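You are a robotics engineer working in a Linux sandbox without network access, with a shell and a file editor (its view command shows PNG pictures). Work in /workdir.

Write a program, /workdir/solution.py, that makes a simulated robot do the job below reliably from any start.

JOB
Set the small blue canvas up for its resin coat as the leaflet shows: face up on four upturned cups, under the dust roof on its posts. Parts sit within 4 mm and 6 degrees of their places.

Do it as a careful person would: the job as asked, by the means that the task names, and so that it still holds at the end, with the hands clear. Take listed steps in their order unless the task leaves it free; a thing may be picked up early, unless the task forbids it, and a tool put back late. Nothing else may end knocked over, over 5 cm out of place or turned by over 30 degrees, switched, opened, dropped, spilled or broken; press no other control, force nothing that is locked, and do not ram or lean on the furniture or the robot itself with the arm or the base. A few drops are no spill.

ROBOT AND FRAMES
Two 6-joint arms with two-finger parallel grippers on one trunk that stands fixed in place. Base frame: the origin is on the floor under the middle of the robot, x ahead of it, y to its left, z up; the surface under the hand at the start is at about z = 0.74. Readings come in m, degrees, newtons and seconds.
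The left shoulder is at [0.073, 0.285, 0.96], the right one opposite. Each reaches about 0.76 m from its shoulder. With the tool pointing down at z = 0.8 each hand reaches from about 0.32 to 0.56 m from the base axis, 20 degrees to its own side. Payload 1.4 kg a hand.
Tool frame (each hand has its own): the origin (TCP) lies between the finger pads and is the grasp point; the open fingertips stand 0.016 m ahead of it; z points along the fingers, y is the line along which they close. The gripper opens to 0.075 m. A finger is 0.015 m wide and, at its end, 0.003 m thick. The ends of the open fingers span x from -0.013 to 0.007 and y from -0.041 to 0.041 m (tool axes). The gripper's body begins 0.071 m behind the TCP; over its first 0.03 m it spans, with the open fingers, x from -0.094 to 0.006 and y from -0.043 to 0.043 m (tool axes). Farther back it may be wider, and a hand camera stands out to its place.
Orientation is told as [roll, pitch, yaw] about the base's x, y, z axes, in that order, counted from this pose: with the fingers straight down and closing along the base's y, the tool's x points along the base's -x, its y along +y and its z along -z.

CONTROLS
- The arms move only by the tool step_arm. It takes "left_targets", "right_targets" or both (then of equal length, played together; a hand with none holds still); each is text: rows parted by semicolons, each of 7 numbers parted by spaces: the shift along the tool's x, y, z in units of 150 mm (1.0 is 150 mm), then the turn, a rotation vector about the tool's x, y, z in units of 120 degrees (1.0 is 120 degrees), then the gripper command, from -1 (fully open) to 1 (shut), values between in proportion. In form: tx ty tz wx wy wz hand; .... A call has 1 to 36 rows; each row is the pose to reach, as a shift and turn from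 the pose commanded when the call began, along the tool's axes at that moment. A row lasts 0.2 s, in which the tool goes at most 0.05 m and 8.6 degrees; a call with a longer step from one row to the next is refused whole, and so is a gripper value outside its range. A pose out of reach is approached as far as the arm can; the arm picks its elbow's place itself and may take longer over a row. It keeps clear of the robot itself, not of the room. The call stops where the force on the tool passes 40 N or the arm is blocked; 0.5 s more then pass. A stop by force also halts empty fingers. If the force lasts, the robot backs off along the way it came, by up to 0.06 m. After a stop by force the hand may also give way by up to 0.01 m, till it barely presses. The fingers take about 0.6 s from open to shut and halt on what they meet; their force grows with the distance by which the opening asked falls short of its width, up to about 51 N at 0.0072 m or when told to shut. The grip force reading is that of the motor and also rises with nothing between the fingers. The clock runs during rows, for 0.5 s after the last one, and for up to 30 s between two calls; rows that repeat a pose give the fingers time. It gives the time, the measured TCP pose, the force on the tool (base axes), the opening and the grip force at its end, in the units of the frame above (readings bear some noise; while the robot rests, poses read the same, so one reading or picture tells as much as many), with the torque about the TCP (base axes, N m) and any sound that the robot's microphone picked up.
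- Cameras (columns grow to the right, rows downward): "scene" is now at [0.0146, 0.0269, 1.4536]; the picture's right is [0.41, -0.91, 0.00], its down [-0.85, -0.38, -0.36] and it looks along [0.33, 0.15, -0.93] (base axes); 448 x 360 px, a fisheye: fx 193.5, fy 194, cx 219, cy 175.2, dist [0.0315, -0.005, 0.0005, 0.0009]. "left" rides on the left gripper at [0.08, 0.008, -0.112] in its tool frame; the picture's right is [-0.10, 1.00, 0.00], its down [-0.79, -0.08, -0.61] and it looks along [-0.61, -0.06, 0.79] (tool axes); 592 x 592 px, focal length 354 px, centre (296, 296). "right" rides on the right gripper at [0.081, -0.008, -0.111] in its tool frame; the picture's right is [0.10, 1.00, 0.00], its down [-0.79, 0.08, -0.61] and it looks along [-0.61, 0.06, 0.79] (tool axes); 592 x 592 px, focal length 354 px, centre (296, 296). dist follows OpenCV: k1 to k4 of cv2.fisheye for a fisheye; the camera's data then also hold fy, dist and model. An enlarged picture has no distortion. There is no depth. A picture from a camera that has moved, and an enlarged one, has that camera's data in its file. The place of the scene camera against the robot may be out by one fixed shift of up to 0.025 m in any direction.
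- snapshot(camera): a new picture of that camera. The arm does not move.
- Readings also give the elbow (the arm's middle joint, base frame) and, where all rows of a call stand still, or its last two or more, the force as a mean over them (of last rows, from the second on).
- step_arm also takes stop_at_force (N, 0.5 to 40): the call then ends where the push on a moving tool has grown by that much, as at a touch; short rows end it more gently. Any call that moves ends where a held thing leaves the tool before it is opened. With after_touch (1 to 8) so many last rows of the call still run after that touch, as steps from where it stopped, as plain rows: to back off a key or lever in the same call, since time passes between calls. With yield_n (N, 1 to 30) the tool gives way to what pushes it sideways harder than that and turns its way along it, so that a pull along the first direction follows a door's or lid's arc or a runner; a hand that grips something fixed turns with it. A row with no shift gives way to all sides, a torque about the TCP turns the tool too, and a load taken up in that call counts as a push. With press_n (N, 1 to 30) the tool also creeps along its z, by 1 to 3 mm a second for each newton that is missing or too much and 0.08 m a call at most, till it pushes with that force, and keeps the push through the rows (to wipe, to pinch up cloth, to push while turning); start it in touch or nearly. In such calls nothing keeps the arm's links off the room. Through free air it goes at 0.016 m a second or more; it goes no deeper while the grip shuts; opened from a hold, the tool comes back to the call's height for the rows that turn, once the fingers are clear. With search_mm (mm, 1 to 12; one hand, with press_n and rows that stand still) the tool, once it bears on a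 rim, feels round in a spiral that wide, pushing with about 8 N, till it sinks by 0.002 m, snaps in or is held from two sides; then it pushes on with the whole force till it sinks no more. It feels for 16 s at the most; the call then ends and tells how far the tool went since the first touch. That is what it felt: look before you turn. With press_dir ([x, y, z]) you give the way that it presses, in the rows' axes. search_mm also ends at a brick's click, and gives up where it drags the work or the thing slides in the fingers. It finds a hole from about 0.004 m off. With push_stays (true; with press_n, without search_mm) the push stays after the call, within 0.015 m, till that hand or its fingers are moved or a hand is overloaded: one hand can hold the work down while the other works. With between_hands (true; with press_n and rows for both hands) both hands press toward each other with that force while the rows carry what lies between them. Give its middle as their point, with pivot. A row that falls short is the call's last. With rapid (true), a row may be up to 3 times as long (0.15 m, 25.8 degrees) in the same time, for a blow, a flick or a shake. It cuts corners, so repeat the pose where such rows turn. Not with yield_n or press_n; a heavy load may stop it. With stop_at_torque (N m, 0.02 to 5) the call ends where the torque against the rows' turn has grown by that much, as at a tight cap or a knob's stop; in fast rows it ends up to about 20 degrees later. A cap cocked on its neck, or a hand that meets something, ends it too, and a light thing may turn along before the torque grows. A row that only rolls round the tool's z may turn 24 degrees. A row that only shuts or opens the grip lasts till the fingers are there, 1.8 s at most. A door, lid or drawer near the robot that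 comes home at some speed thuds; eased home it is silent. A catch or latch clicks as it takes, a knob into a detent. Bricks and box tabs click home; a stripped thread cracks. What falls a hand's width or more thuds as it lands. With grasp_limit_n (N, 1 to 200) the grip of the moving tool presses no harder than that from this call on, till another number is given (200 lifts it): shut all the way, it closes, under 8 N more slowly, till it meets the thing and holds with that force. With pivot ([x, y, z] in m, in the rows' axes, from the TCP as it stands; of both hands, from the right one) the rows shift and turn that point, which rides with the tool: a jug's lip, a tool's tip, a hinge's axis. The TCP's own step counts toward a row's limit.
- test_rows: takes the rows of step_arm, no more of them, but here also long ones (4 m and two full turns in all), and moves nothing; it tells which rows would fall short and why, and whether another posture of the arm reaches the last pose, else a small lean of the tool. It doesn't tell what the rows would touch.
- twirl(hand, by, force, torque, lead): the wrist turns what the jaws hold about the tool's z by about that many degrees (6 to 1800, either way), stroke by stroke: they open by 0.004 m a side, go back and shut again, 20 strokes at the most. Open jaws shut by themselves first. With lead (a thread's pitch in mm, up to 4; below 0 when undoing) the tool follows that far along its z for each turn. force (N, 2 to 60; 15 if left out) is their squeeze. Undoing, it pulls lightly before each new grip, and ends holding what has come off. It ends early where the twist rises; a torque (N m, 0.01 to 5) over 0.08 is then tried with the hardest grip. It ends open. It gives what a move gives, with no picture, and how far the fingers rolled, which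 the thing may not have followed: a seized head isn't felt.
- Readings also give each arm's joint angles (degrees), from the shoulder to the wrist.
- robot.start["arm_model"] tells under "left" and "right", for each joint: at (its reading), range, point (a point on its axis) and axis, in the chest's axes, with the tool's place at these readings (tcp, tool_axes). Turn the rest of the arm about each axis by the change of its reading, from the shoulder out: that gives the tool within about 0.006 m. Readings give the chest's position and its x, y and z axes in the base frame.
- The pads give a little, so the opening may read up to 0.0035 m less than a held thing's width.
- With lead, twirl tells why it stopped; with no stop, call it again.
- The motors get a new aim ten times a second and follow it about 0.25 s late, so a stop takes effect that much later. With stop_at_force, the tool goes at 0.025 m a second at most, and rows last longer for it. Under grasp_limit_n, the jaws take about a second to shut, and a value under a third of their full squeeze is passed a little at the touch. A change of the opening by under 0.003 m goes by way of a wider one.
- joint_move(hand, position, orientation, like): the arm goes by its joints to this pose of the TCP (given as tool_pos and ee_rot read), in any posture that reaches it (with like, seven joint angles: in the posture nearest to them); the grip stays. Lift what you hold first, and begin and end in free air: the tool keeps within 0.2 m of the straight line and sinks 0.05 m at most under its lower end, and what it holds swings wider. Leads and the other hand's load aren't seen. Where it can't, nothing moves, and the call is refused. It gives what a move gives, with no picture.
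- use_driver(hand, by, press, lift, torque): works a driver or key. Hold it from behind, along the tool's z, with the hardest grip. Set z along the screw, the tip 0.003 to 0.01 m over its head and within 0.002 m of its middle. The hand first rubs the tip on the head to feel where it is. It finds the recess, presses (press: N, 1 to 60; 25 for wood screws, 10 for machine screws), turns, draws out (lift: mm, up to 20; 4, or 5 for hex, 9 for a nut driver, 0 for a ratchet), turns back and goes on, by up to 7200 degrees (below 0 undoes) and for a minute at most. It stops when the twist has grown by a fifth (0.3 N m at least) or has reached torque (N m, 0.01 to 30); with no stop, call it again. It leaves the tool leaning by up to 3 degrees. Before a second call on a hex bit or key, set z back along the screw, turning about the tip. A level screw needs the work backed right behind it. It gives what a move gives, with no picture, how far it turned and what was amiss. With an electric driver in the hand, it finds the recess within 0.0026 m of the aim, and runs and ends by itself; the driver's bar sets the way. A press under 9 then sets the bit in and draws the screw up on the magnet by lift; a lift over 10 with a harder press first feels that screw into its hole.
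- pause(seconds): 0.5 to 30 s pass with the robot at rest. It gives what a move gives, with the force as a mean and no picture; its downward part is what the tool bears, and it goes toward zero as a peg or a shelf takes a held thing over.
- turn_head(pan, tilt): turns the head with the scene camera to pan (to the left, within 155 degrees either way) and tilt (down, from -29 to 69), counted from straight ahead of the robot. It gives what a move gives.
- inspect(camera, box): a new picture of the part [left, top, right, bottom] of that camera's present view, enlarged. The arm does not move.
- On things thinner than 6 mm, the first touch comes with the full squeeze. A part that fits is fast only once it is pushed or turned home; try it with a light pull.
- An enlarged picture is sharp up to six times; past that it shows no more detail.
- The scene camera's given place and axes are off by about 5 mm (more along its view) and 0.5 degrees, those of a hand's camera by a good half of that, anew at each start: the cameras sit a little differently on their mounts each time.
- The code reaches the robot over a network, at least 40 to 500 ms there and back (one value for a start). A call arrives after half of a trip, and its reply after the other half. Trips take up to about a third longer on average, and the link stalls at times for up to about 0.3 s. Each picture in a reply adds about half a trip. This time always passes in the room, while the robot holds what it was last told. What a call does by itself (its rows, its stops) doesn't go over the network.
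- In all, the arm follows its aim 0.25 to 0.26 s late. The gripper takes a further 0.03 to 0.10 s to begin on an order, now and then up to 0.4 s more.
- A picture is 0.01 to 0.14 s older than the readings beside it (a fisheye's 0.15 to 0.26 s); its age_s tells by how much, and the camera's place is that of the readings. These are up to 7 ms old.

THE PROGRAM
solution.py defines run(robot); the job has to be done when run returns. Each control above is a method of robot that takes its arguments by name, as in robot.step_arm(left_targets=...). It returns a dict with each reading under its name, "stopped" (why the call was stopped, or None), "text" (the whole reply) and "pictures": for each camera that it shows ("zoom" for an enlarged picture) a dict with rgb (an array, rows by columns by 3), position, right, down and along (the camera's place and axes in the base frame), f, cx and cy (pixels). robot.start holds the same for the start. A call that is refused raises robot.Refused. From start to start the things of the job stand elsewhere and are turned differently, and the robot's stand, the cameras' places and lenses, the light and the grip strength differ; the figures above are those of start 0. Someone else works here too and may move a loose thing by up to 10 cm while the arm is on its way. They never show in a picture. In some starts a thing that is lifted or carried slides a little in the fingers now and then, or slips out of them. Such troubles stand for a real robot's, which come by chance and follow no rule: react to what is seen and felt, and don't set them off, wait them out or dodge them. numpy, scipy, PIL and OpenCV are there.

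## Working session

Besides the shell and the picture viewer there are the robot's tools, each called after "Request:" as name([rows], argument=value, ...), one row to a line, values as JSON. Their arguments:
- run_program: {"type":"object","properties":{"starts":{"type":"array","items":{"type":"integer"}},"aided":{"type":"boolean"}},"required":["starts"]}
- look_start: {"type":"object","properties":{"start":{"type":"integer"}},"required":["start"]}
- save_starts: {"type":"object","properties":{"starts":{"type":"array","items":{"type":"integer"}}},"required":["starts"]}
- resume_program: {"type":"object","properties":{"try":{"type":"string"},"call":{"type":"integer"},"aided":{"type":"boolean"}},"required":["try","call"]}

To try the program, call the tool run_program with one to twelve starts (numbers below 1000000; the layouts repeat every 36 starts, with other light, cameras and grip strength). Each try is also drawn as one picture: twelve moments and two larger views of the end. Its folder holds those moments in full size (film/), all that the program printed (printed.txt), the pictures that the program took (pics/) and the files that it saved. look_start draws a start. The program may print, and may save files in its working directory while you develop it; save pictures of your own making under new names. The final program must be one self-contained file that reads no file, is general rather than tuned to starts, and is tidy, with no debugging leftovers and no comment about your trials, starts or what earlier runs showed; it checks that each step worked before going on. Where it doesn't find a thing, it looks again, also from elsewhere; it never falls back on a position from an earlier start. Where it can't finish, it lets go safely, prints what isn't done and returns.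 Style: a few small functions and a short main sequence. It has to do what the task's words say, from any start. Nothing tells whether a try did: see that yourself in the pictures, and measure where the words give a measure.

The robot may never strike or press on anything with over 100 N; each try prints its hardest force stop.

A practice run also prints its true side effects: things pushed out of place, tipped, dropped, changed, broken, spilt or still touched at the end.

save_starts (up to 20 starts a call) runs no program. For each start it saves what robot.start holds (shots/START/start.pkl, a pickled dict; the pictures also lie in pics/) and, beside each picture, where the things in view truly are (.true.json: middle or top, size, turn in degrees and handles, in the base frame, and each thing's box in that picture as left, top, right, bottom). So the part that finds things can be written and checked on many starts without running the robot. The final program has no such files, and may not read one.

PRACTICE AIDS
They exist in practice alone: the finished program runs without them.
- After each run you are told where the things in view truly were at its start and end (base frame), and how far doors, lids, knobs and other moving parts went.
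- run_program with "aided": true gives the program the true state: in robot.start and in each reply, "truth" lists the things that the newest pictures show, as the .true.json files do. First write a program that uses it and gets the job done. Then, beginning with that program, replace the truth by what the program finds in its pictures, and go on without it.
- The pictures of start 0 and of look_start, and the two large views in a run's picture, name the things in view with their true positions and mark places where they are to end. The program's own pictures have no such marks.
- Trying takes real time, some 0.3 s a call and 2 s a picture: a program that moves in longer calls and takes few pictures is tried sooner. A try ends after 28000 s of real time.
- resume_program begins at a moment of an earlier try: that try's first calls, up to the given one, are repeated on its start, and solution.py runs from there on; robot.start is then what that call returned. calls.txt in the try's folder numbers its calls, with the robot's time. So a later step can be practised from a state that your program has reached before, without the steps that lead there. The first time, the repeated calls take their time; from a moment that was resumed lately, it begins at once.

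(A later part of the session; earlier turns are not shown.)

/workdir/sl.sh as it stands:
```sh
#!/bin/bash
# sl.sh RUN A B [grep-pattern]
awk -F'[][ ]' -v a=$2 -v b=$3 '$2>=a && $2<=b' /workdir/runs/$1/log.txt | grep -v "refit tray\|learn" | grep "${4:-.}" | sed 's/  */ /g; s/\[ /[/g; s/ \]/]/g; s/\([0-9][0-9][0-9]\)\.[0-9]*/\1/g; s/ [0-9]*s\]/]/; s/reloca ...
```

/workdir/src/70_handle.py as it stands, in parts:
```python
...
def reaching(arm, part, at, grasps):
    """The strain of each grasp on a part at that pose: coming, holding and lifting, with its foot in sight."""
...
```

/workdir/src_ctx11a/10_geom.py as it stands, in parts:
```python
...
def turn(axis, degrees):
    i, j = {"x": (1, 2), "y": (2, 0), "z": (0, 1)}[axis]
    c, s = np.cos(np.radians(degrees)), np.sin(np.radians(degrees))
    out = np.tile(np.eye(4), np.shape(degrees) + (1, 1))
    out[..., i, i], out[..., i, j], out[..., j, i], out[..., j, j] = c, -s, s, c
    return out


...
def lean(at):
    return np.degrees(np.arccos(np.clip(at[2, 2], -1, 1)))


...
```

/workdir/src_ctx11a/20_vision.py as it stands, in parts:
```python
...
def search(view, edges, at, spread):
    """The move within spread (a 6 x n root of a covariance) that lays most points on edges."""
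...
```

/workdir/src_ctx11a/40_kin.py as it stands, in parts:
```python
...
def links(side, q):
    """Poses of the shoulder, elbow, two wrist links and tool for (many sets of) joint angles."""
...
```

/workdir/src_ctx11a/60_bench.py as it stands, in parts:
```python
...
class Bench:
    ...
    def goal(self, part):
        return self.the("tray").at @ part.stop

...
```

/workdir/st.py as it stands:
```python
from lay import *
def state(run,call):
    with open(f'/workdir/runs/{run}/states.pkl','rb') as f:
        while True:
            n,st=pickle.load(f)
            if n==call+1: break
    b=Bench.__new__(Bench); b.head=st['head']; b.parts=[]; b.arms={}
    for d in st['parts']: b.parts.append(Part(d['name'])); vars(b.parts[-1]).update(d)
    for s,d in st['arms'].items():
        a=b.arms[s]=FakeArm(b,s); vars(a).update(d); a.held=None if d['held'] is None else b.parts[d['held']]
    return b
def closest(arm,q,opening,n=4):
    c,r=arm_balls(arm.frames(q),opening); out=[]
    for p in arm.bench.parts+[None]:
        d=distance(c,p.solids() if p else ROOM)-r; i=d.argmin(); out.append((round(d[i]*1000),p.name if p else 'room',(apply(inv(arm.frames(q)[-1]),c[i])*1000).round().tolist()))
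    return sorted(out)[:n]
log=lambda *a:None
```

Request:
run_program(starts=[209,224,201,202,203,204,205,206,207,208], aided=true)

```text
start 209: the program ran to its end; ended at 441 s after 192 calls; force stops 0; side effects: none; picture: runs/070_start209/film.png
truly, at the start (base frame, m): drip tray middle [0.413, -0.055, 0.753], turned 99.0 degrees; riser cup middle [0.279, -0.259, 0.762], turned 0.0 degrees; riser cup middle [0.355, -0.328, 0.762], turned 155.0 degrees; riser cup middle [0.33, -0.428, 0.762], turned -71.0 degrees; small blue canvas middle [0.495, -0.302, 0.784], turned -94.0 degrees; roof post middle [0.403, -0.425, 0.804], turned -91.0 degrees; roof post middle [0.447, -0.426, 0.804], turned -91.0 degrees; roof post middle [0.491, -0.427, 0.804], turned -91.0 degrees; roof post middle [0.535, -0.427, 0.804], turned -91.0 degrees; dust roof middle [0.45, 0.227, 0.766], turned -90.0 degrees; yellow t-shirt middle [0.443, -0.681, 0.766], its own corners (two of the hem, then the upper outer ends) [[0.461, -0.689, 0.741], [0.427, -0.63, 0.741], [0.405, -0.594, 0.745], [0.509, -0.754, 0.741]], the middle of its top edge [0.443, -0.566, 0.741], 24% lying open; post holder middle [0.469, -0.426, 0.753], turned -91.0 degrees; canvas block middle [0.495, -0.302, 0.757], turned -94.0 degrees; coating leaflet middle [0.685, 0.057, 0.873], turned -86.0 degrees
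truly, at the end (base frame, m): drip tray middle [0.464, 0.026, 0.753], turned 93.0 degrees; riser cup middle [0.279, -0.259, 0.762], turned 0.0 degrees; riser cup middle [0.355, -0.328, 0.762], turned 155.0 degrees; riser cup middle [0.687, -0.307, 0.761], turned -129.0 degrees; small blue canvas middle [0.495, -0.302, 0.784], turned -94.0 degrees; roof post middle [0.403, -0.425, 0.804], turned -91.0 degrees; roof post middle [0.447, -0.426, 0.804], turned -91.0 degrees; roof post middle [0.491, -0.427, 0.804], turned -91.0 degrees; roof post middle [0.535, -0.427, 0.804], turned -91.0 degrees; dust roof middle [0.456, 0.272, 0.766], turned -88.0 degrees; brown carton back bottom flap middle [0.322, 0.765, 0.751], turned to 0.0 degrees (shut 90.0, open 0.0); red tape gun middle [0.445, 0.489, 0.769], turned 10.0 degrees; yellow t-shirt middle [0.443, -0.681, 0.766], its own corners (two of the hem, then the upper outer ends) [[0.461, -0.689, 0.741], [0.427, -0.63, 0.741], [0.405, -0.594, 0.745], [0.509, -0.754, 0.741]], the middle of its top edge [0.443, -0.566, 0.741], 24% lying open; brown carton back wall middle [0.411, 0.765, 0.751], turned to 178.0 degrees (shut 90.0, open 0.0)
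truly, parts that move: brown carton back bottom flap turns from 90 (shut) to 0 (open) degrees: 0 at the start, 0 to 0 on the way, 0 at the end; brown carton back wall turns from 90 (shut) to 0 (open) degrees: 178 at the start, 178 to 178 on the way, 178 at the end; brown carton right bottom flap turns from 90 (shut) to 0 (open) degrees: -0 at the start, -0 to -0 on the way, -0 at the end; brown carton right wall turns from 90 (shut) to 0 (open) degrees: 2 at the start, 2 to 2 on the way, 2 at the end
Trouble: the cup has slid in the fingers
Trouble: the tray is not where it was
Trouble: the tray is not where it was
Trouble: the tray is not where it was
Trouble: the tray is not where it was
Trouble: the tray is not where it was
Trouble: the tray is not where it was
Trouble: the cup has slid in the fingers
Trouble: the tray is not where it was
Not in place: cup, cup, cup, cup, canvas, post, post, post, post, roof

start 224: the program ran to its end; ended at 762 s after 448 calls; force stops 0; side effects: none; picture: runs/070_start224/film.png
truly, at the start (base frame, m): drip tray middle [0.473, -0.119, 0.753], turned 88.0 degrees; riser cup middle [0.715, -0.324, 0.762], turned 6.0 degrees; riser cup middle [0.359, -0.294, 0.762], turned 95.0 degrees; riser cup middle [0.331, -0.403, 0.762], turned -4.0 degrees; riser cup middle [0.405, -0.405, 0.762], turned 99.0 degrees; small blue canvas middle [0.544, -0.353, 0.784], turned -86.0 degrees; roof post middle [0.512, -0.482, 0.804], turned -94.0 degrees; roof post middle [0.556, -0.485, 0.804], turned -94.0 degrees; roof post middle [0.6, -0.488, 0.804], turned -94.0 degrees; roof post middle [0.643, -0.492, 0.804], turned -94.0 degrees; dust roof middle [0.449, 0.187, 0.766], turned -170.0 degrees; canvas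 block middle [0.544, -0.353, 0.757], turned -86.0 degrees; post holder middle [0.578, -0.487, 0.753], turned -94.0 degrees; yellow t-shirt middle [0.493, -0.731, 0.766], its own corners (two of the hem, then the upper outer ends) [[0.511, -0.739, 0.741], [0.477, -0.68, 0.741], [0.455, -0.644, 0.745], [0.559, -0.804, 0.741]], the middle of its top edge [0.493, -0.616, 0.741], 24% lying open
truly, at the end (base frame, m): drip tray middle [0.473, -0.119, 0.753], turned 88.0 degrees; riser cup middle [0.425, -0.068, 0.766], turned 127.0 degrees; riser cup middle [0.422, -0.166, 0.766], turned 36.0 degrees; small blue canvas middle [0.473, -0.12, 0.798], turned -2.0 degrees; roof post middle [0.562, -0.017, 0.804], turned -62.0 degrees; roof post middle [0.554, -0.227, 0.804], turned -57.0 degrees; roof post middle [0.392, -0.011, 0.804], turned -21.0 degrees; roof post middle [0.384, -0.221, 0.804], turned -54.0 degrees; dust roof middle [0.472, -0.117, 0.87], turned 88.0 degrees; brown carton back bottom flap middle [0.372, 0.715, 0.751], turned to 0.0 degrees (shut 90.0, open 0.0)
truly, parts that move: brown carton back bottom flap turns from 90 (shut) to 0 (open) degrees: 0 at the start, 0 to 0 on the way, 0 at the end; brown carton right bottom flap turns from 90 (shut) to 0 (open) degrees: -0 at the start, -0 to -0 on the way, -0 at the end; brown carton right wall turns from 90 (shut) to 0 (open) degrees: 2 at the start, 2 to 2 on the way, 2 at the end
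Trouble: a post does not enter its socket
The canvas lies on its cups under the roof.

start 201: the program ran to its end; ended at 759 s after 425 calls; force stops 0; side effects: none; picture: runs/070_start201/film.png
truly, at the start (base frame, m): drip tray middle [0.364, 0.026, 0.753], turned -87.0 degrees; riser cup middle [0.311, -0.266, 0.762], turned -4.0 degrees; riser cup middle [0.227, -0.21, 0.762], turned -132.0 degrees; riser cup middle [0.232, -0.375, 0.762], turned -19.0 degrees; riser cup middle [0.358, -0.185, 0.762], turned -78.0 degrees; small blue canvas middle [0.522, -0.208, 0.784], turned -81.0 degrees; roof post middle [0.366, -0.341, 0.804], turned -92.0 degrees; roof post middle [0.41, -0.343, 0.804], turned -92.0 degrees; roof post middle [0.454, -0.344, 0.804], turned -92.0 degrees; roof post middle [0.498, -0.346, 0.804], turned -92.0 degrees; dust roof middle [0.344, 0.31, 0.766], turned 87.0 degrees; yellow t-shirt middle [0.393, -0.581, 0.766], its own corners (two of the hem, then the upper outer ends) [[0.411, -0.589, 0.741], [0.377, -0.531, 0.741], [0.355, -0.494, 0.745], [0.459, -0.654, 0.741]], the middle of its top edge [0.392, -0.466, 0.741], 24% lying open; coating leaflet middle [0.6, 0.124, 0.873], turned -92.0 degrees; post holder middle [0.432, -0.343, 0.753], turned -92.0 degrees; canvas block middle [0.522, -0.208, 0.757], turned -81.0 degrees
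truly, at the end (base frame, m): drip tray middle [0.364, 0.025, 0.753], turned -87.0 degrees; riser cup middle [0.311, 0.072, 0.766], turned 35.0 degrees; riser cup middle [0.316, -0.028, 0.766], turned 12.0 degrees; small blue canvas middle [0.363, 0.025, 0.798], turned -177.0 degrees; roof post middle [0.443, 0.134, 0.804], turned -8.0 degrees; roof post middle [0.274, 0.126, 0.804], turned -21.0 degrees; roof post middle [0.454, -0.075, 0.804], turned -63.0 degrees; roof post middle [0.284, -0.084, 0.804], turned -39.0 degrees; dust roof middle [0.364, 0.025, 0.87], turned 93.0 degrees; yellow t-shirt middle [0.393, -0.581, 0.766], its own corners (two of the hem, then the upper outer ends) [[0.411, -0.589, 0.741], [0.377, -0.531, 0.741], [0.355, -0.494, 0.745], [0.459, -0.654, 0.741]], the middle of its top edge [0.392, -0.466, 0.741], 24% lying open; red tape gun middle [0.395, 0.589, 0.769], turned 10.0 degrees; brown carton back bottom flap middle [0.273, 0.865, 0.751], turned to 0.0 degrees (shut 90.0, open 0.0); post holder middle [0.43, -0.343, 0.753], turned -92.0 degrees
truly, parts that move: brown carton back bottom flap turns from 90 (shut) to 0 (open) degrees: 0 at the start, 0 to 0 on the way, 0 at the end; brown carton right bottom flap turns from 90 (shut) to 0 (open) degrees: -0 at the start, -0 to -0 on the way, -0 at the end
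The canvas lies on its cups under the roof.

start 202: the program ran to its end; ended at 693 s after 391 calls; force stops 0; side effects: none; picture: runs/070_start202/film.png
truly, at the start (base frame, m): drip tray middle [0.501, -0.098, 0.753], turned -88.0 degrees; riser cup middle [0.32, -0.131, 0.762], turned 69.0 degrees; riser cup middle [0.33, -0.215, 0.762], turned 57.0 degrees; riser cup middle [0.373, -0.469, 0.762], turned -111.0 degrees; riser cup middle [0.366, -0.357, 0.762], turned 108.0 degrees; small blue canvas middle [0.505, -0.349, 0.784], turned -85.0 degrees; roof post middle [0.615, -0.493, 0.804], turned -93.0 degrees; dust roof middle [0.467, 0.173, 0.766], turned -86.0 degrees; canvas block middle [0.505, -0.349, 0.757], turned -85.0 degrees; post holder middle [0.549, -0.49, 0.753], turned -93.0 degrees
truly, at the end (base frame, m): drip tray middle [0.502, -0.102, 0.753], turned -86.0 degrees; riser cup middle [0.557, -0.148, 0.766], turned 55.0 degrees; riser cup middle [0.457, -0.154, 0.766], turned 61.0 degrees; riser cup middle [0.549, -0.049, 0.766], turned -56.0 degrees; riser cup middle [0.45, -0.055, 0.766], turned 147.0 degrees; small blue canvas middle [0.502, -0.101, 0.798], turned 5.0 degrees; roof post middle [0.58, 0.009, 0.804], turned -56.0 degrees; roof post middle [0.594, -0.2, 0.804], turned -62.0 degrees; roof post middle [0.41, -0.002, 0.804], turned -21.0 degrees; roof post middle [0.425, -0.212, 0.804], turned -56.0 degrees; dust roof middle [0.502, -0.102, 0.87], turned -86.0 degrees; brown carton back bottom flap middle [0.372, 0.715, 0.751], turned to 0.0 degrees (shut 90.0, open 0.0)
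truly, parts that move: brown carton back bottom flap turns from 90 (shut) to 0 (open) degrees: 0 at the start, 0 to 0 on the way, 0 at the end; brown carton right bottom flap turns from 90 (shut) to 0 (open) degrees: -0 at the start, -0 to -0 on the way, -0 at the end; brown carton right wall turns from 90 (shut) to 0 (open) degrees: 2 at the start, 2 to 2 on the way, 2 at the end
The canvas lies on its cups under the roof.

start 203: the program ran to its end; ended at 869 s after 447 calls; force stops 0; side effects: none; picture: runs/070_start203/film.png
truly, at the start (base frame, m): drip tray middle [0.481, -0.01, 0.753], turned -95.0 degrees; riser cup middle [0.346, -0.273, 0.762], turned 104.0 degrees; riser cup middle [0.321, -0.124, 0.762], turned 89.0 degrees; riser cup middle [0.393, -0.357, 0.762], turned -8.0 degrees; riser cup middle [0.431, -0.211, 0.762], turned -38.0 degrees; small blue canvas middle [0.556, -0.245, 0.784], turned -90.0 degrees; roof post middle [0.502, -0.385, 0.804], turned -87.0 degrees; roof post middle [0.546, -0.383, 0.804], turned -87.0 degrees; roof post middle [0.59, -0.381, 0.804], turned -87.0 degrees; roof post middle [0.633, -0.379, 0.804], turned -87.0 degrees; dust roof middle [0.449, 0.267, 0.766], turned -93.0 degrees; canvas block middle [0.556, -0.245, 0.757], turned -90.0 degrees; post holder middle [0.568, -0.382, 0.753], turned -87.0 degrees; yellow t-shirt middle [0.493, -0.631, 0.766], its own corners (two of the hem, then the upper outer ends) [[0.511, -0.639, 0.741], [0.477, -0.581, 0.741], [0.455, -0.544, 0.745], [0.559, -0.704, 0.741]], the middle of its top edge [0.492, -0.516, 0.741], 24% lying open
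truly, at the end (base frame, m): drip tray middle [0.481, -0.01, 0.753], turned -95.0 degrees; riser cup middle [0.428, -0.056, 0.766], turned 135.0 degrees; riser cup middle [0.436, 0.045, 0.766], turned 41.0 degrees; small blue canvas middle [0.481, -0.01, 0.798], turned -95.0 degrees; roof post middle [0.574, 0.088, 0.804], turned -29.0 degrees; roof post middle [0.405, 0.102, 0.804], turned -24.0 degrees; roof post middle [0.557, -0.122, 0.804], turned -63.0 degrees; roof post middle [0.388, -0.107, 0.804], turned -52.0 degrees; dust roof middle [0.482, -0.011, 0.87], turned -95.0 degrees; yellow t-shirt middle [0.493, -0.631, 0.766], its own corners (two of the hem, then the upper outer ends) [[0.511, -0.639, 0.741], [0.477, -0.581, 0.741], [0.455, -0.544, 0.745], [0.559, -0.704, 0.741]], the middle of its top edge [0.492, -0.516, 0.741], 24% lying open; brown carton back bottom flap middle [0.372, 0.815, 0.751], turned to 0.0 degrees (shut 90.0, open 0.0)
truly, parts that move: brown carton back bottom flap turns from 90 (shut) to 0 (open) degrees: 0 at the start, 0 to 0 on the way, 0 at the end; brown carton right bottom flap turns from 90 (shut) to 0 (open) degrees: -0 at the start, -0 to -0 on the way, -0 at the end
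Trouble: a post does not enter its socket
The canvas lies on its cups under the roof.

start 204: the program ran to its end; ended at 743 s after 405 calls; force stops 0; side effects: none; picture: runs/070_start204/film.png
truly, at the start (base frame, m): drip tray middle [0.462, -0.078, 0.753], turned -90.0 degrees; riser cup middle [0.306, -0.483, 0.762], turned -3.0 degrees; riser cup middle [0.435, -0.32, 0.762], turned 44.0 degrees; riser cup middle [0.245, -0.193, 0.762], turned 28.0 degrees; small blue canvas middle [0.592, -0.305, 0.784], turned -96.0 degrees; roof post middle [0.415, -0.444, 0.804], turned -90.0 degrees; roof post middle [0.459, -0.444, 0.804], turned -90.0 degrees; roof post middle [0.503, -0.444, 0.804], turned -90.0 degrees; roof post middle [0.547, -0.444, 0.804], turned -90.0 degrees; dust roof middle [0.407, 0.229, 0.766], turned -169.0 degrees; yellow t-shirt middle [0.443, -0.681, 0.766], its own corners (two of the hem, then the upper outer ends) [[0.461, -0.689, 0.741], [0.427, -0.631, 0.741], [0.405, -0.594, 0.745], [0.509, -0.754, 0.741]], the middle of its top edge [0.442, -0.566, 0.741], 24% lying open; post holder middle [0.481, -0.444, 0.753], turned -90.0 degrees; coating leaflet middle [0.681, 0.053, 0.873], turned -91.0 degrees
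truly, at the end (base frame, m): drip tray middle [0.463, -0.079, 0.753], turned -91.0 degrees; riser cup middle [0.413, -0.127, 0.766], turned -72.0 degrees; riser cup middle [0.414, -0.028, 0.766], turned -20.0 degrees; small blue canvas middle [0.464, -0.079, 0.798], turned -90.0 degrees; roof post middle [0.549, 0.026, 0.804], turned -48.0 degrees; roof post middle [0.547, -0.185, 0.804], turned -55.0 degrees; roof post middle [0.379, 0.028, 0.804], turned -29.0 degrees; roof post middle [0.377, -0.183, 0.804], turned -55.0 degrees; dust roof middle [0.463, -0.079, 0.87], turned 90.0 degrees; brown carton back bottom flap middle [0.322, 0.765, 0.751], turned to 0.0 degrees (shut 90.0, open 0.0); red tape gun middle [0.445, 0.489, 0.769], turned 10.0 degrees; yellow t-shirt middle [0.443, -0.681, 0.766], its own corners (two of the hem, then the upper outer ends) [[0.461, -0.689, 0.741], [0.427, -0.631, 0.741], [0.405, -0.594, 0.745], [0.509, -0.754, 0.741]], the middle of its top edge [0.442, -0.566, 0.741], 24% lying open; brown carton back wall middle [0.411, 0.765, 0.751], turned to 178.0 degrees (shut 90.0, open 0.0); post holder middle [0.475, -0.44, 0.753], turned -90.0 degrees
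truly, parts that move: brown carton back bottom flap turns from 90 (shut) to 0 (open) degrees: 0 at the start, 0 to 0 on the way, 0 at the end; brown carton back wall turns from 90 (shut) to 0 (open) degrees: 178 at the start, 178 to 178 on the way, 178 at the end; brown carton right bottom flap turns from 90 (shut) to 0 (open) degrees: -0 at the start, -0 to -0 on the way, -0 at the end; brown carton right wall turns from 90 (shut) to 0 (open) degrees: 2 at the start, 2 to 2 on the way, 2 at the end
The canvas lies on its cups under the roof.

start 205: the program ran to its end; ended at 761 s after 449 calls; force stops 0; side effects: none; picture: runs/070_start205/film.png
truly, at the start (base frame, m): drip tray middle [0.491, 0.011, 0.753], turned -99.0 degrees; riser cup middle [0.399, -0.297, 0.762], turned 92.0 degrees; riser cup middle [0.304, -0.142, 0.762], turned -141.0 degrees; riser cup middle [0.348, -0.375, 0.762], turned -117.0 degrees; riser cup middle [0.407, -0.183, 0.762], turned -50.0 degrees; small blue canvas middle [0.609, -0.26, 0.784], turned -83.0 degrees; roof post middle [0.492, -0.394, 0.804], turned -87.0 degrees; roof post middle [0.536, -0.392, 0.804], turned -87.0 degrees; roof post middle [0.58, -0.389, 0.804], turned -87.0 degrees; roof post middle [0.624, -0.386, 0.804], turned -87.0 degrees; dust roof middle [0.416, 0.287, 0.766], turned 178.0 degrees; yellow t-shirt middle [0.493, -0.631, 0.766], its own corners (two of the hem, then the upper outer ends) [[0.511, -0.639, 0.741], [0.477, -0.581, 0.741], [0.455, -0.544, 0.745], [0.559, -0.704, 0.741]], the middle of its top edge [0.492, -0.516, 0.741], 24% lying open; post holder middle [0.558, -0.39, 0.753], turned -87.0 degrees
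truly, at the end (base frame, m): drip tray middle [0.49, 0.011, 0.753], turned -99.0 degrees; riser cup middle [0.449, 0.069, 0.766], turned 142.0 degrees; riser cup middle [0.434, -0.03, 0.766], turned -66.0 degrees; small blue canvas middle [0.492, 0.01, 0.798], turned -8.0 degrees; roof post middle [0.59, 0.101, 0.804], turned -13.0 degrees; roof post middle [0.422, 0.128, 0.804], turned -21.0 degrees; roof post middle [0.559, -0.106, 0.804], turned -58.0 degrees; roof post middle [0.39, -0.08, 0.804], turned -50.0 degrees; dust roof middle [0.491, 0.011, 0.87], turned 81.0 degrees; yellow t-shirt middle [0.493, -0.631, 0.766], its own corners (two of the hem, then the upper outer ends) [[0.511, -0.639, 0.741], [0.477, -0.581, 0.741], [0.455, -0.544, 0.745], [0.559, -0.704, 0.741]], the middle of its top edge [0.492, -0.516, 0.741], 24% lying open; brown carton back bottom flap middle [0.372, 0.815, 0.751], turned to 0.0 degrees (shut 90.0, open 0.0)
truly, parts that move: brown carton right bottom flap turns from 90 (shut) to 0 (open) degrees: -0 at the start, -0 to -0 on the way, -0 at the end; brown carton back bottom flap turns from 90 (shut) to 0 (open) degrees: 0 at the start, 0 to 0 on the way, 0 at the end
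Trouble: the cup is not where it was
The canvas lies on its cups under the roof.

start 206: the program ran to its end; ended at 903 s after 475 calls; force stops 0; side effects: none; picture: runs/070_start206/film.png
truly, at the start (base frame, m): drip tray middle [0.461, -0.006, 0.753], turned -95.0 degrees; riser cup middle [0.302, -0.154, 0.762], turned -3.0 degrees; riser cup middle [0.293, -0.238, 0.762], turned -85.0 degrees; riser cup middle [0.369, -0.228, 0.762], turned -94.0 degrees; small blue canvas middle [0.5, -0.241, 0.784], turned -92.0 degrees; roof post middle [0.464, -0.367, 0.804], turned -96.0 degrees; roof post middle [0.508, -0.371, 0.804], turned -96.0 degrees; roof post middle [0.552, -0.376, 0.804], turned -96.0 degrees; roof post middle [0.596, -0.38, 0.804], turned -96.0 degrees; dust roof middle [0.442, 0.289, 0.766], turned -102.0 degrees; yellow t-shirt middle [0.443, -0.631, 0.766], its own corners (two of the hem, then the upper outer ends) [[0.461, -0.639, 0.741], [0.427, -0.581, 0.741], [0.405, -0.544, 0.745], [0.509, -0.704, 0.741]], the middle of its top edge [0.442, -0.516, 0.741], 24% lying open; post holder middle [0.53, -0.373, 0.753], turned -96.0 degrees; canvas block middle [0.5, -0.241, 0.757], turned -92.0 degrees; coating leaflet middle [0.69, 0.055, 0.873], turned -90.0 degrees
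truly, at the end (base frame, m): drip tray middle [0.46, -0.007, 0.753], turned -95.0 degrees; riser cup middle [0.406, -0.053, 0.766], turned -85.0 degrees; riser cup middle [0.415, 0.046, 0.766], turned -57.0 degrees; small blue canvas middle [0.461, -0.006, 0.798], turned 175.0 degrees; roof post middle [0.555, 0.09, 0.804], turned -30.0 degrees; roof post middle [0.385, 0.106, 0.804], turned -21.0 degrees; roof post middle [0.536, -0.12, 0.804], turned -55.0 degrees; roof post middle [0.366, -0.104, 0.804], turned -59.0 degrees; dust roof middle [0.46, -0.007, 0.87], turned -95.0 degrees; yellow t-shirt middle [0.443, -0.631, 0.766], its own corners (two of the hem, then the upper outer ends) [[0.461, -0.639, 0.741], [0.427, -0.581, 0.741], [0.405, -0.544, 0.745], [0.509, -0.704, 0.741]], the middle of its top edge [0.442, -0.516, 0.741], 24% lying open; red tape gun middle [0.445, 0.539, 0.769], turned 10.0 degrees; brown carton back bottom flap middle [0.322, 0.815, 0.751], turned to 0.0 degrees (shut 90.0, open 0.0)
truly, parts that move: brown carton back bottom flap turns from 90 (shut) to 0 (open) degrees: 0 at the start, 0 to 0 on the way, 0 at the end; brown carton right bottom flap turns from 90 (shut) to 0 (open) degrees: -0 at the start, -0 to -0 on the way, -0 at the end
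The canvas lies on its cups under the roof.

start 207: the program ran to its end; ended at 903 s after 483 calls; force stops 0; side effects: none; picture: runs/070_start207/film.png
truly, at the start (base frame, m): drip tray middle [0.41, 0.055, 0.753], turned -160.0 degrees; riser cup middle [0.405, -0.138, 0.762], turned -94.0 degrees; riser cup middle [0.302, -0.227, 0.762], turned -68.0 degrees; riser cup middle [0.329, -0.336, 0.762], turned 33.0 degrees; riser cup middle [0.415, -0.238, 0.762], turned 5.0 degrees; small blue canvas middle [0.553, -0.205, 0.784], turned -84.0 degrees; roof post middle [0.41, -0.333, 0.804], turned -90.0 degrees; roof post middle [0.454, -0.333, 0.804], turned -90.0 degrees; roof post middle [0.498, -0.333, 0.804], turned -90.0 degrees; roof post middle [0.542, -0.333, 0.804], turned -90.0 degrees; dust roof middle [0.461, 0.334, 0.766], turned -90.0 degrees; yellow t-shirt middle [0.443, -0.581, 0.766], its own corners (two of the hem, then the upper outer ends) [[0.461, -0.589, 0.741], [0.427, -0.531, 0.741], [0.405, -0.494, 0.745], [0.509, -0.654, 0.741]], the middle of its top edge [0.442, -0.466, 0.741], 24% lying open; post holder middle [0.476, -0.333, 0.753], turned -90.0 degrees; canvas block middle [0.553, -0.205, 0.757], turned -84.0 degrees; coating leaflet middle [0.687, 0.147, 0.873], turned -88.0 degrees
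truly, at the end (base frame, m): drip tray middle [0.41, 0.054, 0.753], turned -160.0 degrees; riser cup middle [0.38, -0.012, 0.766], turned -46.0 degrees; riser cup middle [0.347, 0.083, 0.766], turned 155.0 degrees; small blue canvas middle [0.412, 0.054, 0.798], turned -160.0 degrees; roof post middle [0.48, 0.169, 0.804], turned -10.0 degrees; roof post middle [0.539, 0.01, 0.804], turned -44.0 degrees; roof post middle [0.283, 0.097, 0.804], turned -28.0 degrees; roof post middle [0.341, -0.062, 0.804], turned -39.0 degrees; dust roof middle [0.41, 0.054, 0.87], turned -160.0 degrees; yellow t-shirt middle [0.443, -0.581, 0.766], its own corners (two of the hem, then the upper outer ends) [[0.461, -0.589, 0.741], [0.427, -0.531, 0.741], [0.405, -0.494, 0.745], [0.509, -0.654, 0.741]], the middle of its top edge [0.442, -0.466, 0.741], 24% lying open; red tape gun middle [0.445, 0.589, 0.769], turned 10.0 degrees
truly, parts that move: brown carton back bottom flap turns from 90 (shut) to 0 (open) degrees: 0 at the start, 0 to 0 on the way, 0 at the end; brown carton right bottom flap turns from 90 (shut) to 0 (open) degrees: -0 at the start, -0 to -0 on the way, -0 at the end
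The canvas lies on its cups under the roof.

start 208: the program ran to its end; ended at 803 s after 442 calls; force stops 0; side effects: none; picture: runs/070_start208/film.png
truly, at the start (base frame, m): drip tray middle [0.491, 0.0, 0.753], turned -90.0 degrees; riser cup middle [0.333, -0.122, 0.762], turned -43.0 degrees; riser cup middle [0.459, -0.288, 0.762], turned -114.0 degrees; riser cup middle [0.342, -0.33, 0.762], turned 176.0 degrees; riser cup middle [0.445, -0.201, 0.762], turned 137.0 degrees; small blue canvas middle [0.609, -0.251, 0.784], turned -92.0 degrees; roof post middle [0.477, -0.394, 0.804], turned -86.0 degrees; roof post middle [0.521, -0.391, 0.804], turned -86.0 degrees; roof post middle [0.565, -0.387, 0.804], turned -86.0 degrees; roof post middle [0.609, -0.384, 0.804], turned -86.0 degrees; dust roof middle [0.499, 0.257, 0.766], turned -176.0 degrees; yellow t-shirt middle [0.493, -0.631, 0.766], its own corners (two of the hem, then the upper outer ends) [[0.511, -0.639, 0.741], [0.477, -0.581, 0.741], [0.455, -0.544, 0.745], [0.559, -0.704, 0.741]], the middle of its top edge [0.492, -0.516, 0.741], 24% lying open; post holder middle [0.543, -0.389, 0.753], turned -86.0 degrees
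truly, at the end (base frame, m): drip tray middle [0.49, 0.0, 0.753], turned -89.0 degrees; riser cup middle [0.441, 0.05, 0.766], turned -18.0 degrees; riser cup middle [0.442, -0.05, 0.766], turned -147.0 degrees; small blue canvas middle [0.491, 0.0, 0.798], turned -89.0 degrees; roof post middle [0.574, 0.106, 0.804], turned -31.0 degrees; roof post middle [0.576, -0.104, 0.804], turned -53.0 degrees; roof post middle [0.405, 0.105, 0.804], turned -29.0 degrees; roof post middle [0.407, -0.106, 0.804], turned -53.0 degrees; dust roof middle [0.49, 0.001, 0.87], turned 91.0 degrees; brown carton back bottom flap middle [0.372, 0.815, 0.751], turned to 0.0 degrees (shut 90.0, open 0.0); red tape gun middle [0.495, 0.539, 0.769], turned 10.0 degrees; yellow t-shirt middle [0.493, -0.631, 0.766], its own corners (two of the hem, then the upper outer ends) [[0.511, -0.639, 0.741], [0.477, -0.581, 0.741], [0.455, -0.544, 0.745], [0.559, -0.704, 0.741]], the middle of its top edge [0.492, -0.516, 0.741], 24% lying open
truly, parts that move: brown carton back bottom flap turns from 90 (shut) to 0 (open) degrees: 0 at the start, 0 to 0 on the way, 0 at the end; brown carton right bottom flap turns from 90 (shut) to 0 (open) degrees: -0 at the start, -0 to -0 on the way, -0 at the end
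The canvas lies on its cups under the roof.
```

```bash
cd /workdir && W=170 ./sl.sh 070_start209 41 135 | grep -v "rr canvas\|rr post\|park" | head -90
```

```text
[41] == cup [755 -354 740] yaw -0.0 lean 0.0 -> [474 -4.4 744] yaw 98.9 lean 0.0
[41] easiest right 21.0
[41] way [-94. 34.2 -0.] tilt 52
[42] draw_near/travel r n22 [776 -361 847] lag [4.5 -4.1 17.9] q [-6 74 41 18 -10 -103] w 0.0 g 42.6 F [6.2, -1.4, 0.8]
[43] fit22 draw_near/register cup sh 1.00 n 60 [759 -356 741] yaw 0.0 lean 0.1 d [4. -2.1 1.2] T [731, -349, 762] 180 0 E [8. -1.3 1.7]
[44] draw_near/glide r n22 [770 -356 804] lag [-1.3 1.6 -3.9] q [-5 79 38 18 -11 -103] w 0.0 g 42.3 F [0.1, -0.2, 0.4]
[45] fit23 draw_near/register cup sh 1.00 n 52 [758 -356 740] yaw 0.1 lean 0.1 d [3.1 -2. -0.] T [731, -349, 762] 180 0 E [7. -1.1 0.5]
[46] draw_near/glide r n26 [773 -358 792] lag [1.8 -0.8 6.3] q [-6 83 34 17 -11 -103] w 0.0 g 42.9 F [-2.0, 0.7, -0.6]
[49] step/glide r n81 [680 -324 788] lag [2.1 -0.9 2.9] q [-3 58 88 -11 -13 -105] w 0.0 g 42.2 F [-0.1, -0.5, 0.1]
[50] withdraw/glide r n12 [675 -323 816] lag [-2.1 -0.1 -9.] q [-3 53 88 -6 -13 -104] w 0.0 g 42.3 F [2.6, 0.9, -0.7]
[63] fit34 attempt/update cup sh 0.02 n 1 [672 -324 740] yaw -0.0 lean 0.0 d [-0. 0.3 0.] T [675, -296, 762] 177 0 E [-22.8 -21.8 0.5]
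[64] fit35 rr cup sh 0.10 n 6 [655 -325 740] yaw -0.0 lean 0.0 d [-17.5 -0.5 0.] T [675, -296, 762] 177 0 E [-40.3 -22.6 0.5]
[65] fit36 rr cup sh 1.00 n 60 [699 -301 740] yaw -0.0 lean 0.0 d [26.5 23.2 0.] T [675, -296, 762] 177 0 E [3.7 1. 0.5]
[65] == cup [699 -301 740] yaw -0.0 lean 0.0 -> [474 -4.4 744] yaw 99.0 lean 0.0
[67] second_sight/travel r n18 [590 -332 890] lag [-4.4 -2.2 4.5] q [-4 46 63 50 7 18] w 75.2 g 0.1 F [-5.8, 0.8, -0.7]
[68] fit37 second_sight/register tray sh 0.00 n 0 [433 -61.5 740] yaw 99.0 lean 0.0 d [0. 0. 0.] T [413, -55, 753] 99.0 0 E [0. 0. 0.]
[69] EXAMINE cup sh 1.00 [700 -302 737] yaw -0.1 lean 0.7 T 0 E [5.2 -0. -1.7]
[69] easiest right 16.2
[70] pinch/travel r n20 [681 -285 847] lag [-0. -1.6 5.9] q [9 67 41 41 -37 -45] w 69.7 g 0.0 F [6.4, 0.7, 0.8]
[71] fit38 pinch/register cup sh 1.00 n 60 [702 -302 742] yaw -0.1 lean 0.8 d [1.4 0.5 5.1] T [675, -296, 762] 177 0 E [6.5 0.7 3.4]
[72] pinch/glide r n31 [688 -292 801] lag [-0.6 -1. -1.5] q [8 73 39 37 -37 -44] w 69.7 g 0.1 F [-8.7, -1.7, 0.6]
[73] fit39 pinch/register cup sh 1.00 n 60 [702 -304 736] yaw -0.1 lean 0.3 d [1.4 -1.5 -1.2] T [675, -296, 762] 177 0 E [6.6 -1.5 -2.9]
[75] pinch/glide r n42 [695 -297 778] lag [0.9 -0.6 5.3] q [7 79 33 37 -37 -44] w 69.7 g 0.1 F [1.4, 0.1, 0.8]
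[76] take/grip r n8 [694 -297 773] lag [0.2 -0.8 -0.1] q [7 79 33 37 -37 -43] w 42.8 g 14.8 F [-1.4, 0.3, 0.7]
[77] step/glide r n27 [695 -297 797] lag [0.6 -0.8 -0.7] q [7 79 29 42 -37 -44] w 42.8 g 13.7 F [-3.1, -0.5, 0.8]
[78] hover/travel r n17 [470 -12.6 821] lag [0.7 -4.1 5.9] q [35 33 115 -13 2 -4] w 40.8 g 11.6 F [-3.4, -3.0, 3.7]
[79] step/glide r n11 [467 -10. 812] lag [-1.8 -1.6 -3.1] q [35 34 115 -13 1 -4] w 40.5 g 9.3 F [-0.3, -0.1, -0.4]
[80] fit40 feel/register tray sh 0.77 n 96 [439 -55.4 739] yaw 98.6 lean 0.5 d [6.6 6.2 -0.2] T [417, -50, 753] 98.0 0 E [6.5 6.1 -0.3]
[81] fit41 feel/from_head tray sh 0.93 n 174 [437 -57.3 740] yaw 98.6 lean 0.0 d [4.3 4.2 0.] T [417, -50, 753] 98.0 0 E [4.3 4.2 0.]
[81] fit42 find_held/find_held cup sh 0.52 n 25 [460 -16.3 773] yaw 81.2 lean 2.0 d [-5.3 -4.3 2.] T [449, -2, 792] -92.0 39 E [-3.7 -2.5 3.9]
[81] fit43 find_held/find_held cup sh 0.46 n 26 [460 -16.3 773] yaw 81.2 lean 2.0 d [-0.1 -0. 0.] T [449, -2, 792] -92.0 39 E [-3.8 -2.5 3.9]
[81] SLID cup sh 0.93 n 51 stray 4 [453 -20.8 774] yaw 81.4 lean 39.0 [-10.7 11.3 2.8 26.9 26.9 0.2]
[81] TROUBLE the cup has slid in the fingers
[83] withdraw/glide r n12 [459 -13.5 845] lag [-3.7 0.5 -5.6] q [35 30 113 -6 2 -4] w 40.5 g 9.4 F [0.5, 0.3, -2.7]
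[88] fit44 attempt/update tray sh 0.93 n 501 [437 -57.2 740] yaw 98.6 lean 0.0 d [4.5 4.3 0.] T [417, -50, 753] 98.0 0 E [4.5 4.3 0.]
[92] == cup [116 -537 980] yaw -27.5 lean 74.8 -> [479 -0.3 744] yaw 80.6 lean 0.0
[93] hover/travel r n31 [488 -17.6 845] lag [10.4 -0.4 34.6] q [16 56 112 -74 68 -2] w 39.2 g 9.3 F [-7.5, -3.7, 13.4]
[94] step/glide r n11 [490 -15.1 846] lag [12.5 2. 35.2] q [16 56 111 -76 68 -1] w 39.2 g 9.1 F [-3.8, -2.0, 10.3]
[95] fit51 feel/register tray sh 0.41 n 43 [431 -51.8 747] yaw 98.8 lean 1.2 d [-6.5 5.4 7.3] T [448, -34, 753] 103 0 E [-6.2 5.4 7.3]
[96] fit52 feel/from_head tray sh 0.13 n 24 [434 -59.6 740] yaw 98.1 lean 0.0 d [-3.7 -2.4 0.] T [448, -34, 753] 103 0 E [-3.7 -2.4 0.]
[96] TROUBLE the tray is not where it was
[98] withdraw/glide r n12 [476 -18.1 841] lag [-1.6 -1. -4.4] q [17 53 114 -67 68 -1] w 39.2 g 9.3 F [2.3, 0.9, -3.0]
[98] == cup [477 -1.4 806] yaw 128 lean 0.9 -> [479 -0.3 744] yaw 128 lean 0.0
[99] hover/travel r n4 [485 -15.1 844] lag [6.9 2.1 29.2] q [17 55 112 -72 68 -1] w 39.2 g 9.2 F [-5.0, -2.8, 11.5]
[100] step/glide r n11 [487 -13.9 846] lag [9.7 3.2 31.] q [17 56 112 -75 68 -1] w 39.2 g 8.8 F [-2.4, -0.8, 7.8]
[101] fit53 feel/register tray sh 0.36 n 37 [432 -52.1 747] yaw 98.7 lean 1.3 d [-5. 5.1 7.9] T [461, -29, 753] 103 0 E [-4.7 5. 7.9]
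[102] fit54 feel/from_head tray sh 0.10 n 19 [439 -57.6 740] yaw 97.8 lean 0.0 d [1.5 -0.4 0.] T [461, -29, 753] 103 0 E [1.5 -0.4 0.]
[102] TROUBLE the tray is not where it was
[104] withdraw/glide r n12 [478 -16.3 847] lag [-0.2 0.8 -3.] q [17 52 114 -66 68 -1] w 39.2 g 9.0 F [2.9, 0.5, -1.6]
[109] fit55 attempt/update tray sh 0.25 n 135 [441 -45.4 740] yaw 101 lean 0.0 d [3.8 11.8 0.] T [457, -31, 753] 101 0 E [3.8 11.8 0.]
[113] fit62 attempt/update roof sh 0.98 n 277 [470 226 740] yaw 92.0 lean 0.0 d [0.8 5.8 0.] T [450, 233, 766] -88.0 0 E [-0.5 -0.3 0.]
[114] fit63 rr roof sh 0.97 n 274 [470 226 740] yaw 92.0 lean 0.0 d [0.6 5.7 0.] T [450, 233, 766] -88.0 0 E [-0.7 -0.3 0.]
[115] fit64 rr roof sh 0.98 n 276 [470 226 740] yaw 91.9 lean 0.0 d [1.1 6. 0.] T [450, 233, 766] -88.0 0 E [-0.3 0. 0.]
[115] == cup [116 -538 981] yaw -26.6 lean 74.5 -> [516 21.4 744] yaw 131 lean 0.0
[116] hover/travel r n31 [528 -1.6 846] lag [13.5 -6.3 36.5] q [17 59 102 -68 63 -3] w 39.2 g 8.3 F [-7.7, -5.5, 13.7]
[117] step/glide r n11 [527 0.5 847] lag [12.5 -4.2 37.5] q [17 59 102 -68 64 -4] w 39.2 g 8.7 F [-4.5, -4.6, 11.8]
[118] fit65 feel/register tray sh 0.36 n 36 [478 -30.8 748] yaw 101 lean 0.8 d [0.7 6.9 8.7] T [476, -15, 753] 102 0 E [0.9 6.9 8.7]
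[119] fit66 feel/from_head tray sh 0.08 n 16 [474 -36.7 740] yaw 102 lean 0.0 d [-3.6 1. 0.] T [476, -15, 753] 102 0 E [-3.6 1. 0.]
[119] TROUBLE the tray is not where it was
[121] withdraw/glide r n12 [515 4.8 842] lag [0.7 0.1 -2.5] q [18 57 104 -62 63 -1] w 39.2 g 9.5 F [2.1, 0.3, -2.3]
[121] == cup [517 21.4 806] yaw 126 lean 0.2 -> [516 21.4 744] yaw 125 lean 0.0
[122] hover/travel r n4 [519 5.8 844] lag [4.5 1.1 32.] q [18 59 103 -66 63 -4] w 39.2 g 9.2 F [-8.5, -4.5, 14.4]
[123] step/glide r n11 [520 7.6 846] lag [5.5 2.9 33.3] q [18 59 102 -67 64 -4] w 39.2 g 8.8 F [-4.3, -2.5, 11.2]
[124] fit67 feel/register tray sh 0.51 n 44 [479 -34.5 745] yaw 101 lean 0.9 d [1.1 3.2 5.] T [478, -11, 753] 101 0 E [1.1 3. 5.]
[125] fit68 feel/from_head tray sh 0.06 n 12 [474 -33.6 740] yaw 101 lean 0.0 d [-3.2 4. 0.] T [478, -11, 753] 101 0 E [-3.2 4. 0.]
[125] TROUBLE the tray is not where it was
[127] withdraw/glide r n12 [510 2.2 839] lag [-2.6 -0.3 -3.2] q [18 56 105 -62 63 -1] w 39.2 g 8.7 F [1.4, 0.2, -0.7]
[132] fit69 attempt/update tray sh 0.33 n 179 [479 -21.8 740] yaw 101 lean 0.0 d [1.9 15.8 0.] T [477, -12, 753] 101 0 E [1.9 15.8 0.]
```

```bash
cd /workdir && cat > /tmp/sw.py <<'E'
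import sys; sys.path.insert(0,'/workdir')
from st import *
import re
b=state('070_start209',92); a=b.arms['right']; p=a.held
print('strain',reaching(a,p,b.goal(p),turn('z',np.arange(0,360,6))@inv(a.hold)).min(), 'rel tilt',180-lean(a.hold))
rows=[]
for f in sorted(glob.glob('/workdir/runs/0[3-9]*/log.txt')):
    T=open(f).read()
    for blk in T.split('] == ')[1:]:
        m=re.match(r'cup .*? lean ([\d.]+)',blk)
        if not m or float(m[1])>10: continue
        g=re.search(r'take/grip (\w) .*?lag \[(.*?)\] q \[(.*?)\] w ([\d.]+) g ([\d.]+)',blk)
        if not g: continue
        q=np.array(g[3].split(),float); t=180-lean(links('right',q)[-1]); ws=[float(x) for x in re.findall(r'(?:hover/travel|step/glide|align/glide).*? w ([\d.]+)',blk)]
        s=re.findall(r'SLID cup.*?lean ([\d.]+)',blk)
        if ws and float(g[4])>36: rows.append((t,float(g[4]),min(ws),max([float(x) for x in s] or [0]),q[2],f.split('/')[-2]))
R=np.array([r[:5] for r in rows])
for lo,hi in[(0,8),(8,13),(13,18),(18,23),(23,28),(28,33),(33,38),(38,43),(43,70)]:
    k=(R[:,0]>=lo)&(R[:,0]<hi); print(lo,hi,k.sum(),'w',R[k,1].mean().round(1),'shrunk>1.5',((R[k,1]-R[k,2])>1.5).sum(),'lost',(R[k,2]<20).sum(),'swung',(R[k,3]>10).sum())
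for r in sorted(rows):
    if r[0]>33: print(*np.round(r[:5],1),r[5],end=' | ')
E
python3 /tmp/sw.py
```

```text
strain 555.3262634894342 rel tilt 88.38426386663366
0 8 67 w 42.5 shrunk>1.5 2 lost 0 swung 0
8 13 37 w 42.7 shrunk>1.5 0 lost 0 swung 0
13 18 47 w 42.8 shrunk>1.5 2 lost 0 swung 0
18 23 54 w 42.6 shrunk>1.5 3 lost 0 swung 0
23 28 42 w 42.9 shrunk>1.5 2 lost 0 swung 0
28 33 31 w 43.1 shrunk>1.5 0 lost 0 swung 0
33 38 18 w 43.4 shrunk>1.5 1 lost 0 swung 0
38 43 14 w 43.6 shrunk>1.5 4 lost 0 swung 0
43 70 13 w 42.8 shrunk>1.5 4 lost 0 swung 1
33.0 43.6 43.6 0.8 30.0 068_start222 | 33.1 43.7 43.7 0.0 147.0 068_start222 | 34.0 42.8 42.7 0.0 148.0 031_start42 | 34.0 42.9 42.9 0.0 148.0 037_start42 | 34.0 44.1 43.6 0.0 43.0 038_start47 | 34.0 44.3 43.9 0.0 40.0 068_start227 | 34.0 44.7 44.7 0.0 42.0 040_start47 | 34.1 43.2 43.2 0.0 140.0 043_start121 | 35.0 43.4 43.4 0.0 140.0 039_start49 | 35.0 43.7 43.4 0.0 41.0 039_start47 | 35.0 44.3 43.3 0.0 42.0 041_start47 | 35.9 42.7 41.1 0.0 136.0 039_start39 | 36.0 42.8 42.8 0.0 143.0 041_start38 | 36.0 43.1 43.2 0.0 143.0 042_start38 | 36.0 43.4 43.4 0.0 135.0 070_start207 | 36.3 44.0 44.0 0.0 136.0 042_start75 | 37.1 42.5 42.5 0.0 133.0 039_start46 | 37.1 42.8 42.8 0.0 133.0 043_start118 | 38.0 43.7 43.7 0.0 134.0 070_start208 | 38.1 42.7 42.7 0.0 138.0 070_start203 | 38.2 45.2 45.2 0.0 30.0 038_start42 | 39.0 44.4 44.4 0.0 29.0 039_start42 | 39.0 44.5 44.5 0.0 51.0 037_start42 | 39.0 43.4 43.4 0.0 50.0 031_start42 | 39.1 42.4 42.4 0.0 138.0 041_start59 | 39.1 42.9 42.9 0.0 138.0 042_start95 | 39.3 43.0 39.5 1.2 51.0 043_start114 | 41.0 43.2 42.5 0.0 75.0 070_start205 | 42.2 44.7 43.4 0.0 70.0 037_start40 | 42.3 43.5 41.0 0.0 159.0 037_start43 | 42.7 42.8 40.5 0.7 156.0 043_start79 | 42.8 43.3 40.7 0.0 77.0 031_start40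 | 43.2 42.4 42.4 0.0 76.0 041_start40 | 43.2 43.6 43.5 0.0 74.0 038_start40 | 43.4 42.5 42.1 0.0 156.0 038_start43 | 43.4 42.7 41.5 0.0 156.0 042_start79 | 44.6 43.8 41.1 0.0 39.0 066_start29 | 45.4 42.9 43.0 0.0 28.0 043_start116 | 45.4 44.7 42.0 0.0 28.0 039_start44 | 46.2 40.9 40.8 0.0 26.0 038_start44 | 46.2 41.9 41.9 0.0 28.0 040_start80 | 46.8 42.8 40.5 39.0 33.0 070_start209 | 47.8 40.5 27.9 0.0 31.0 060_start29 | 51.0 45.0 45.0 0.0 47.0 069_start224 | 51.9 42.6 42.6 0.0 43.0 070_start224 | 
```

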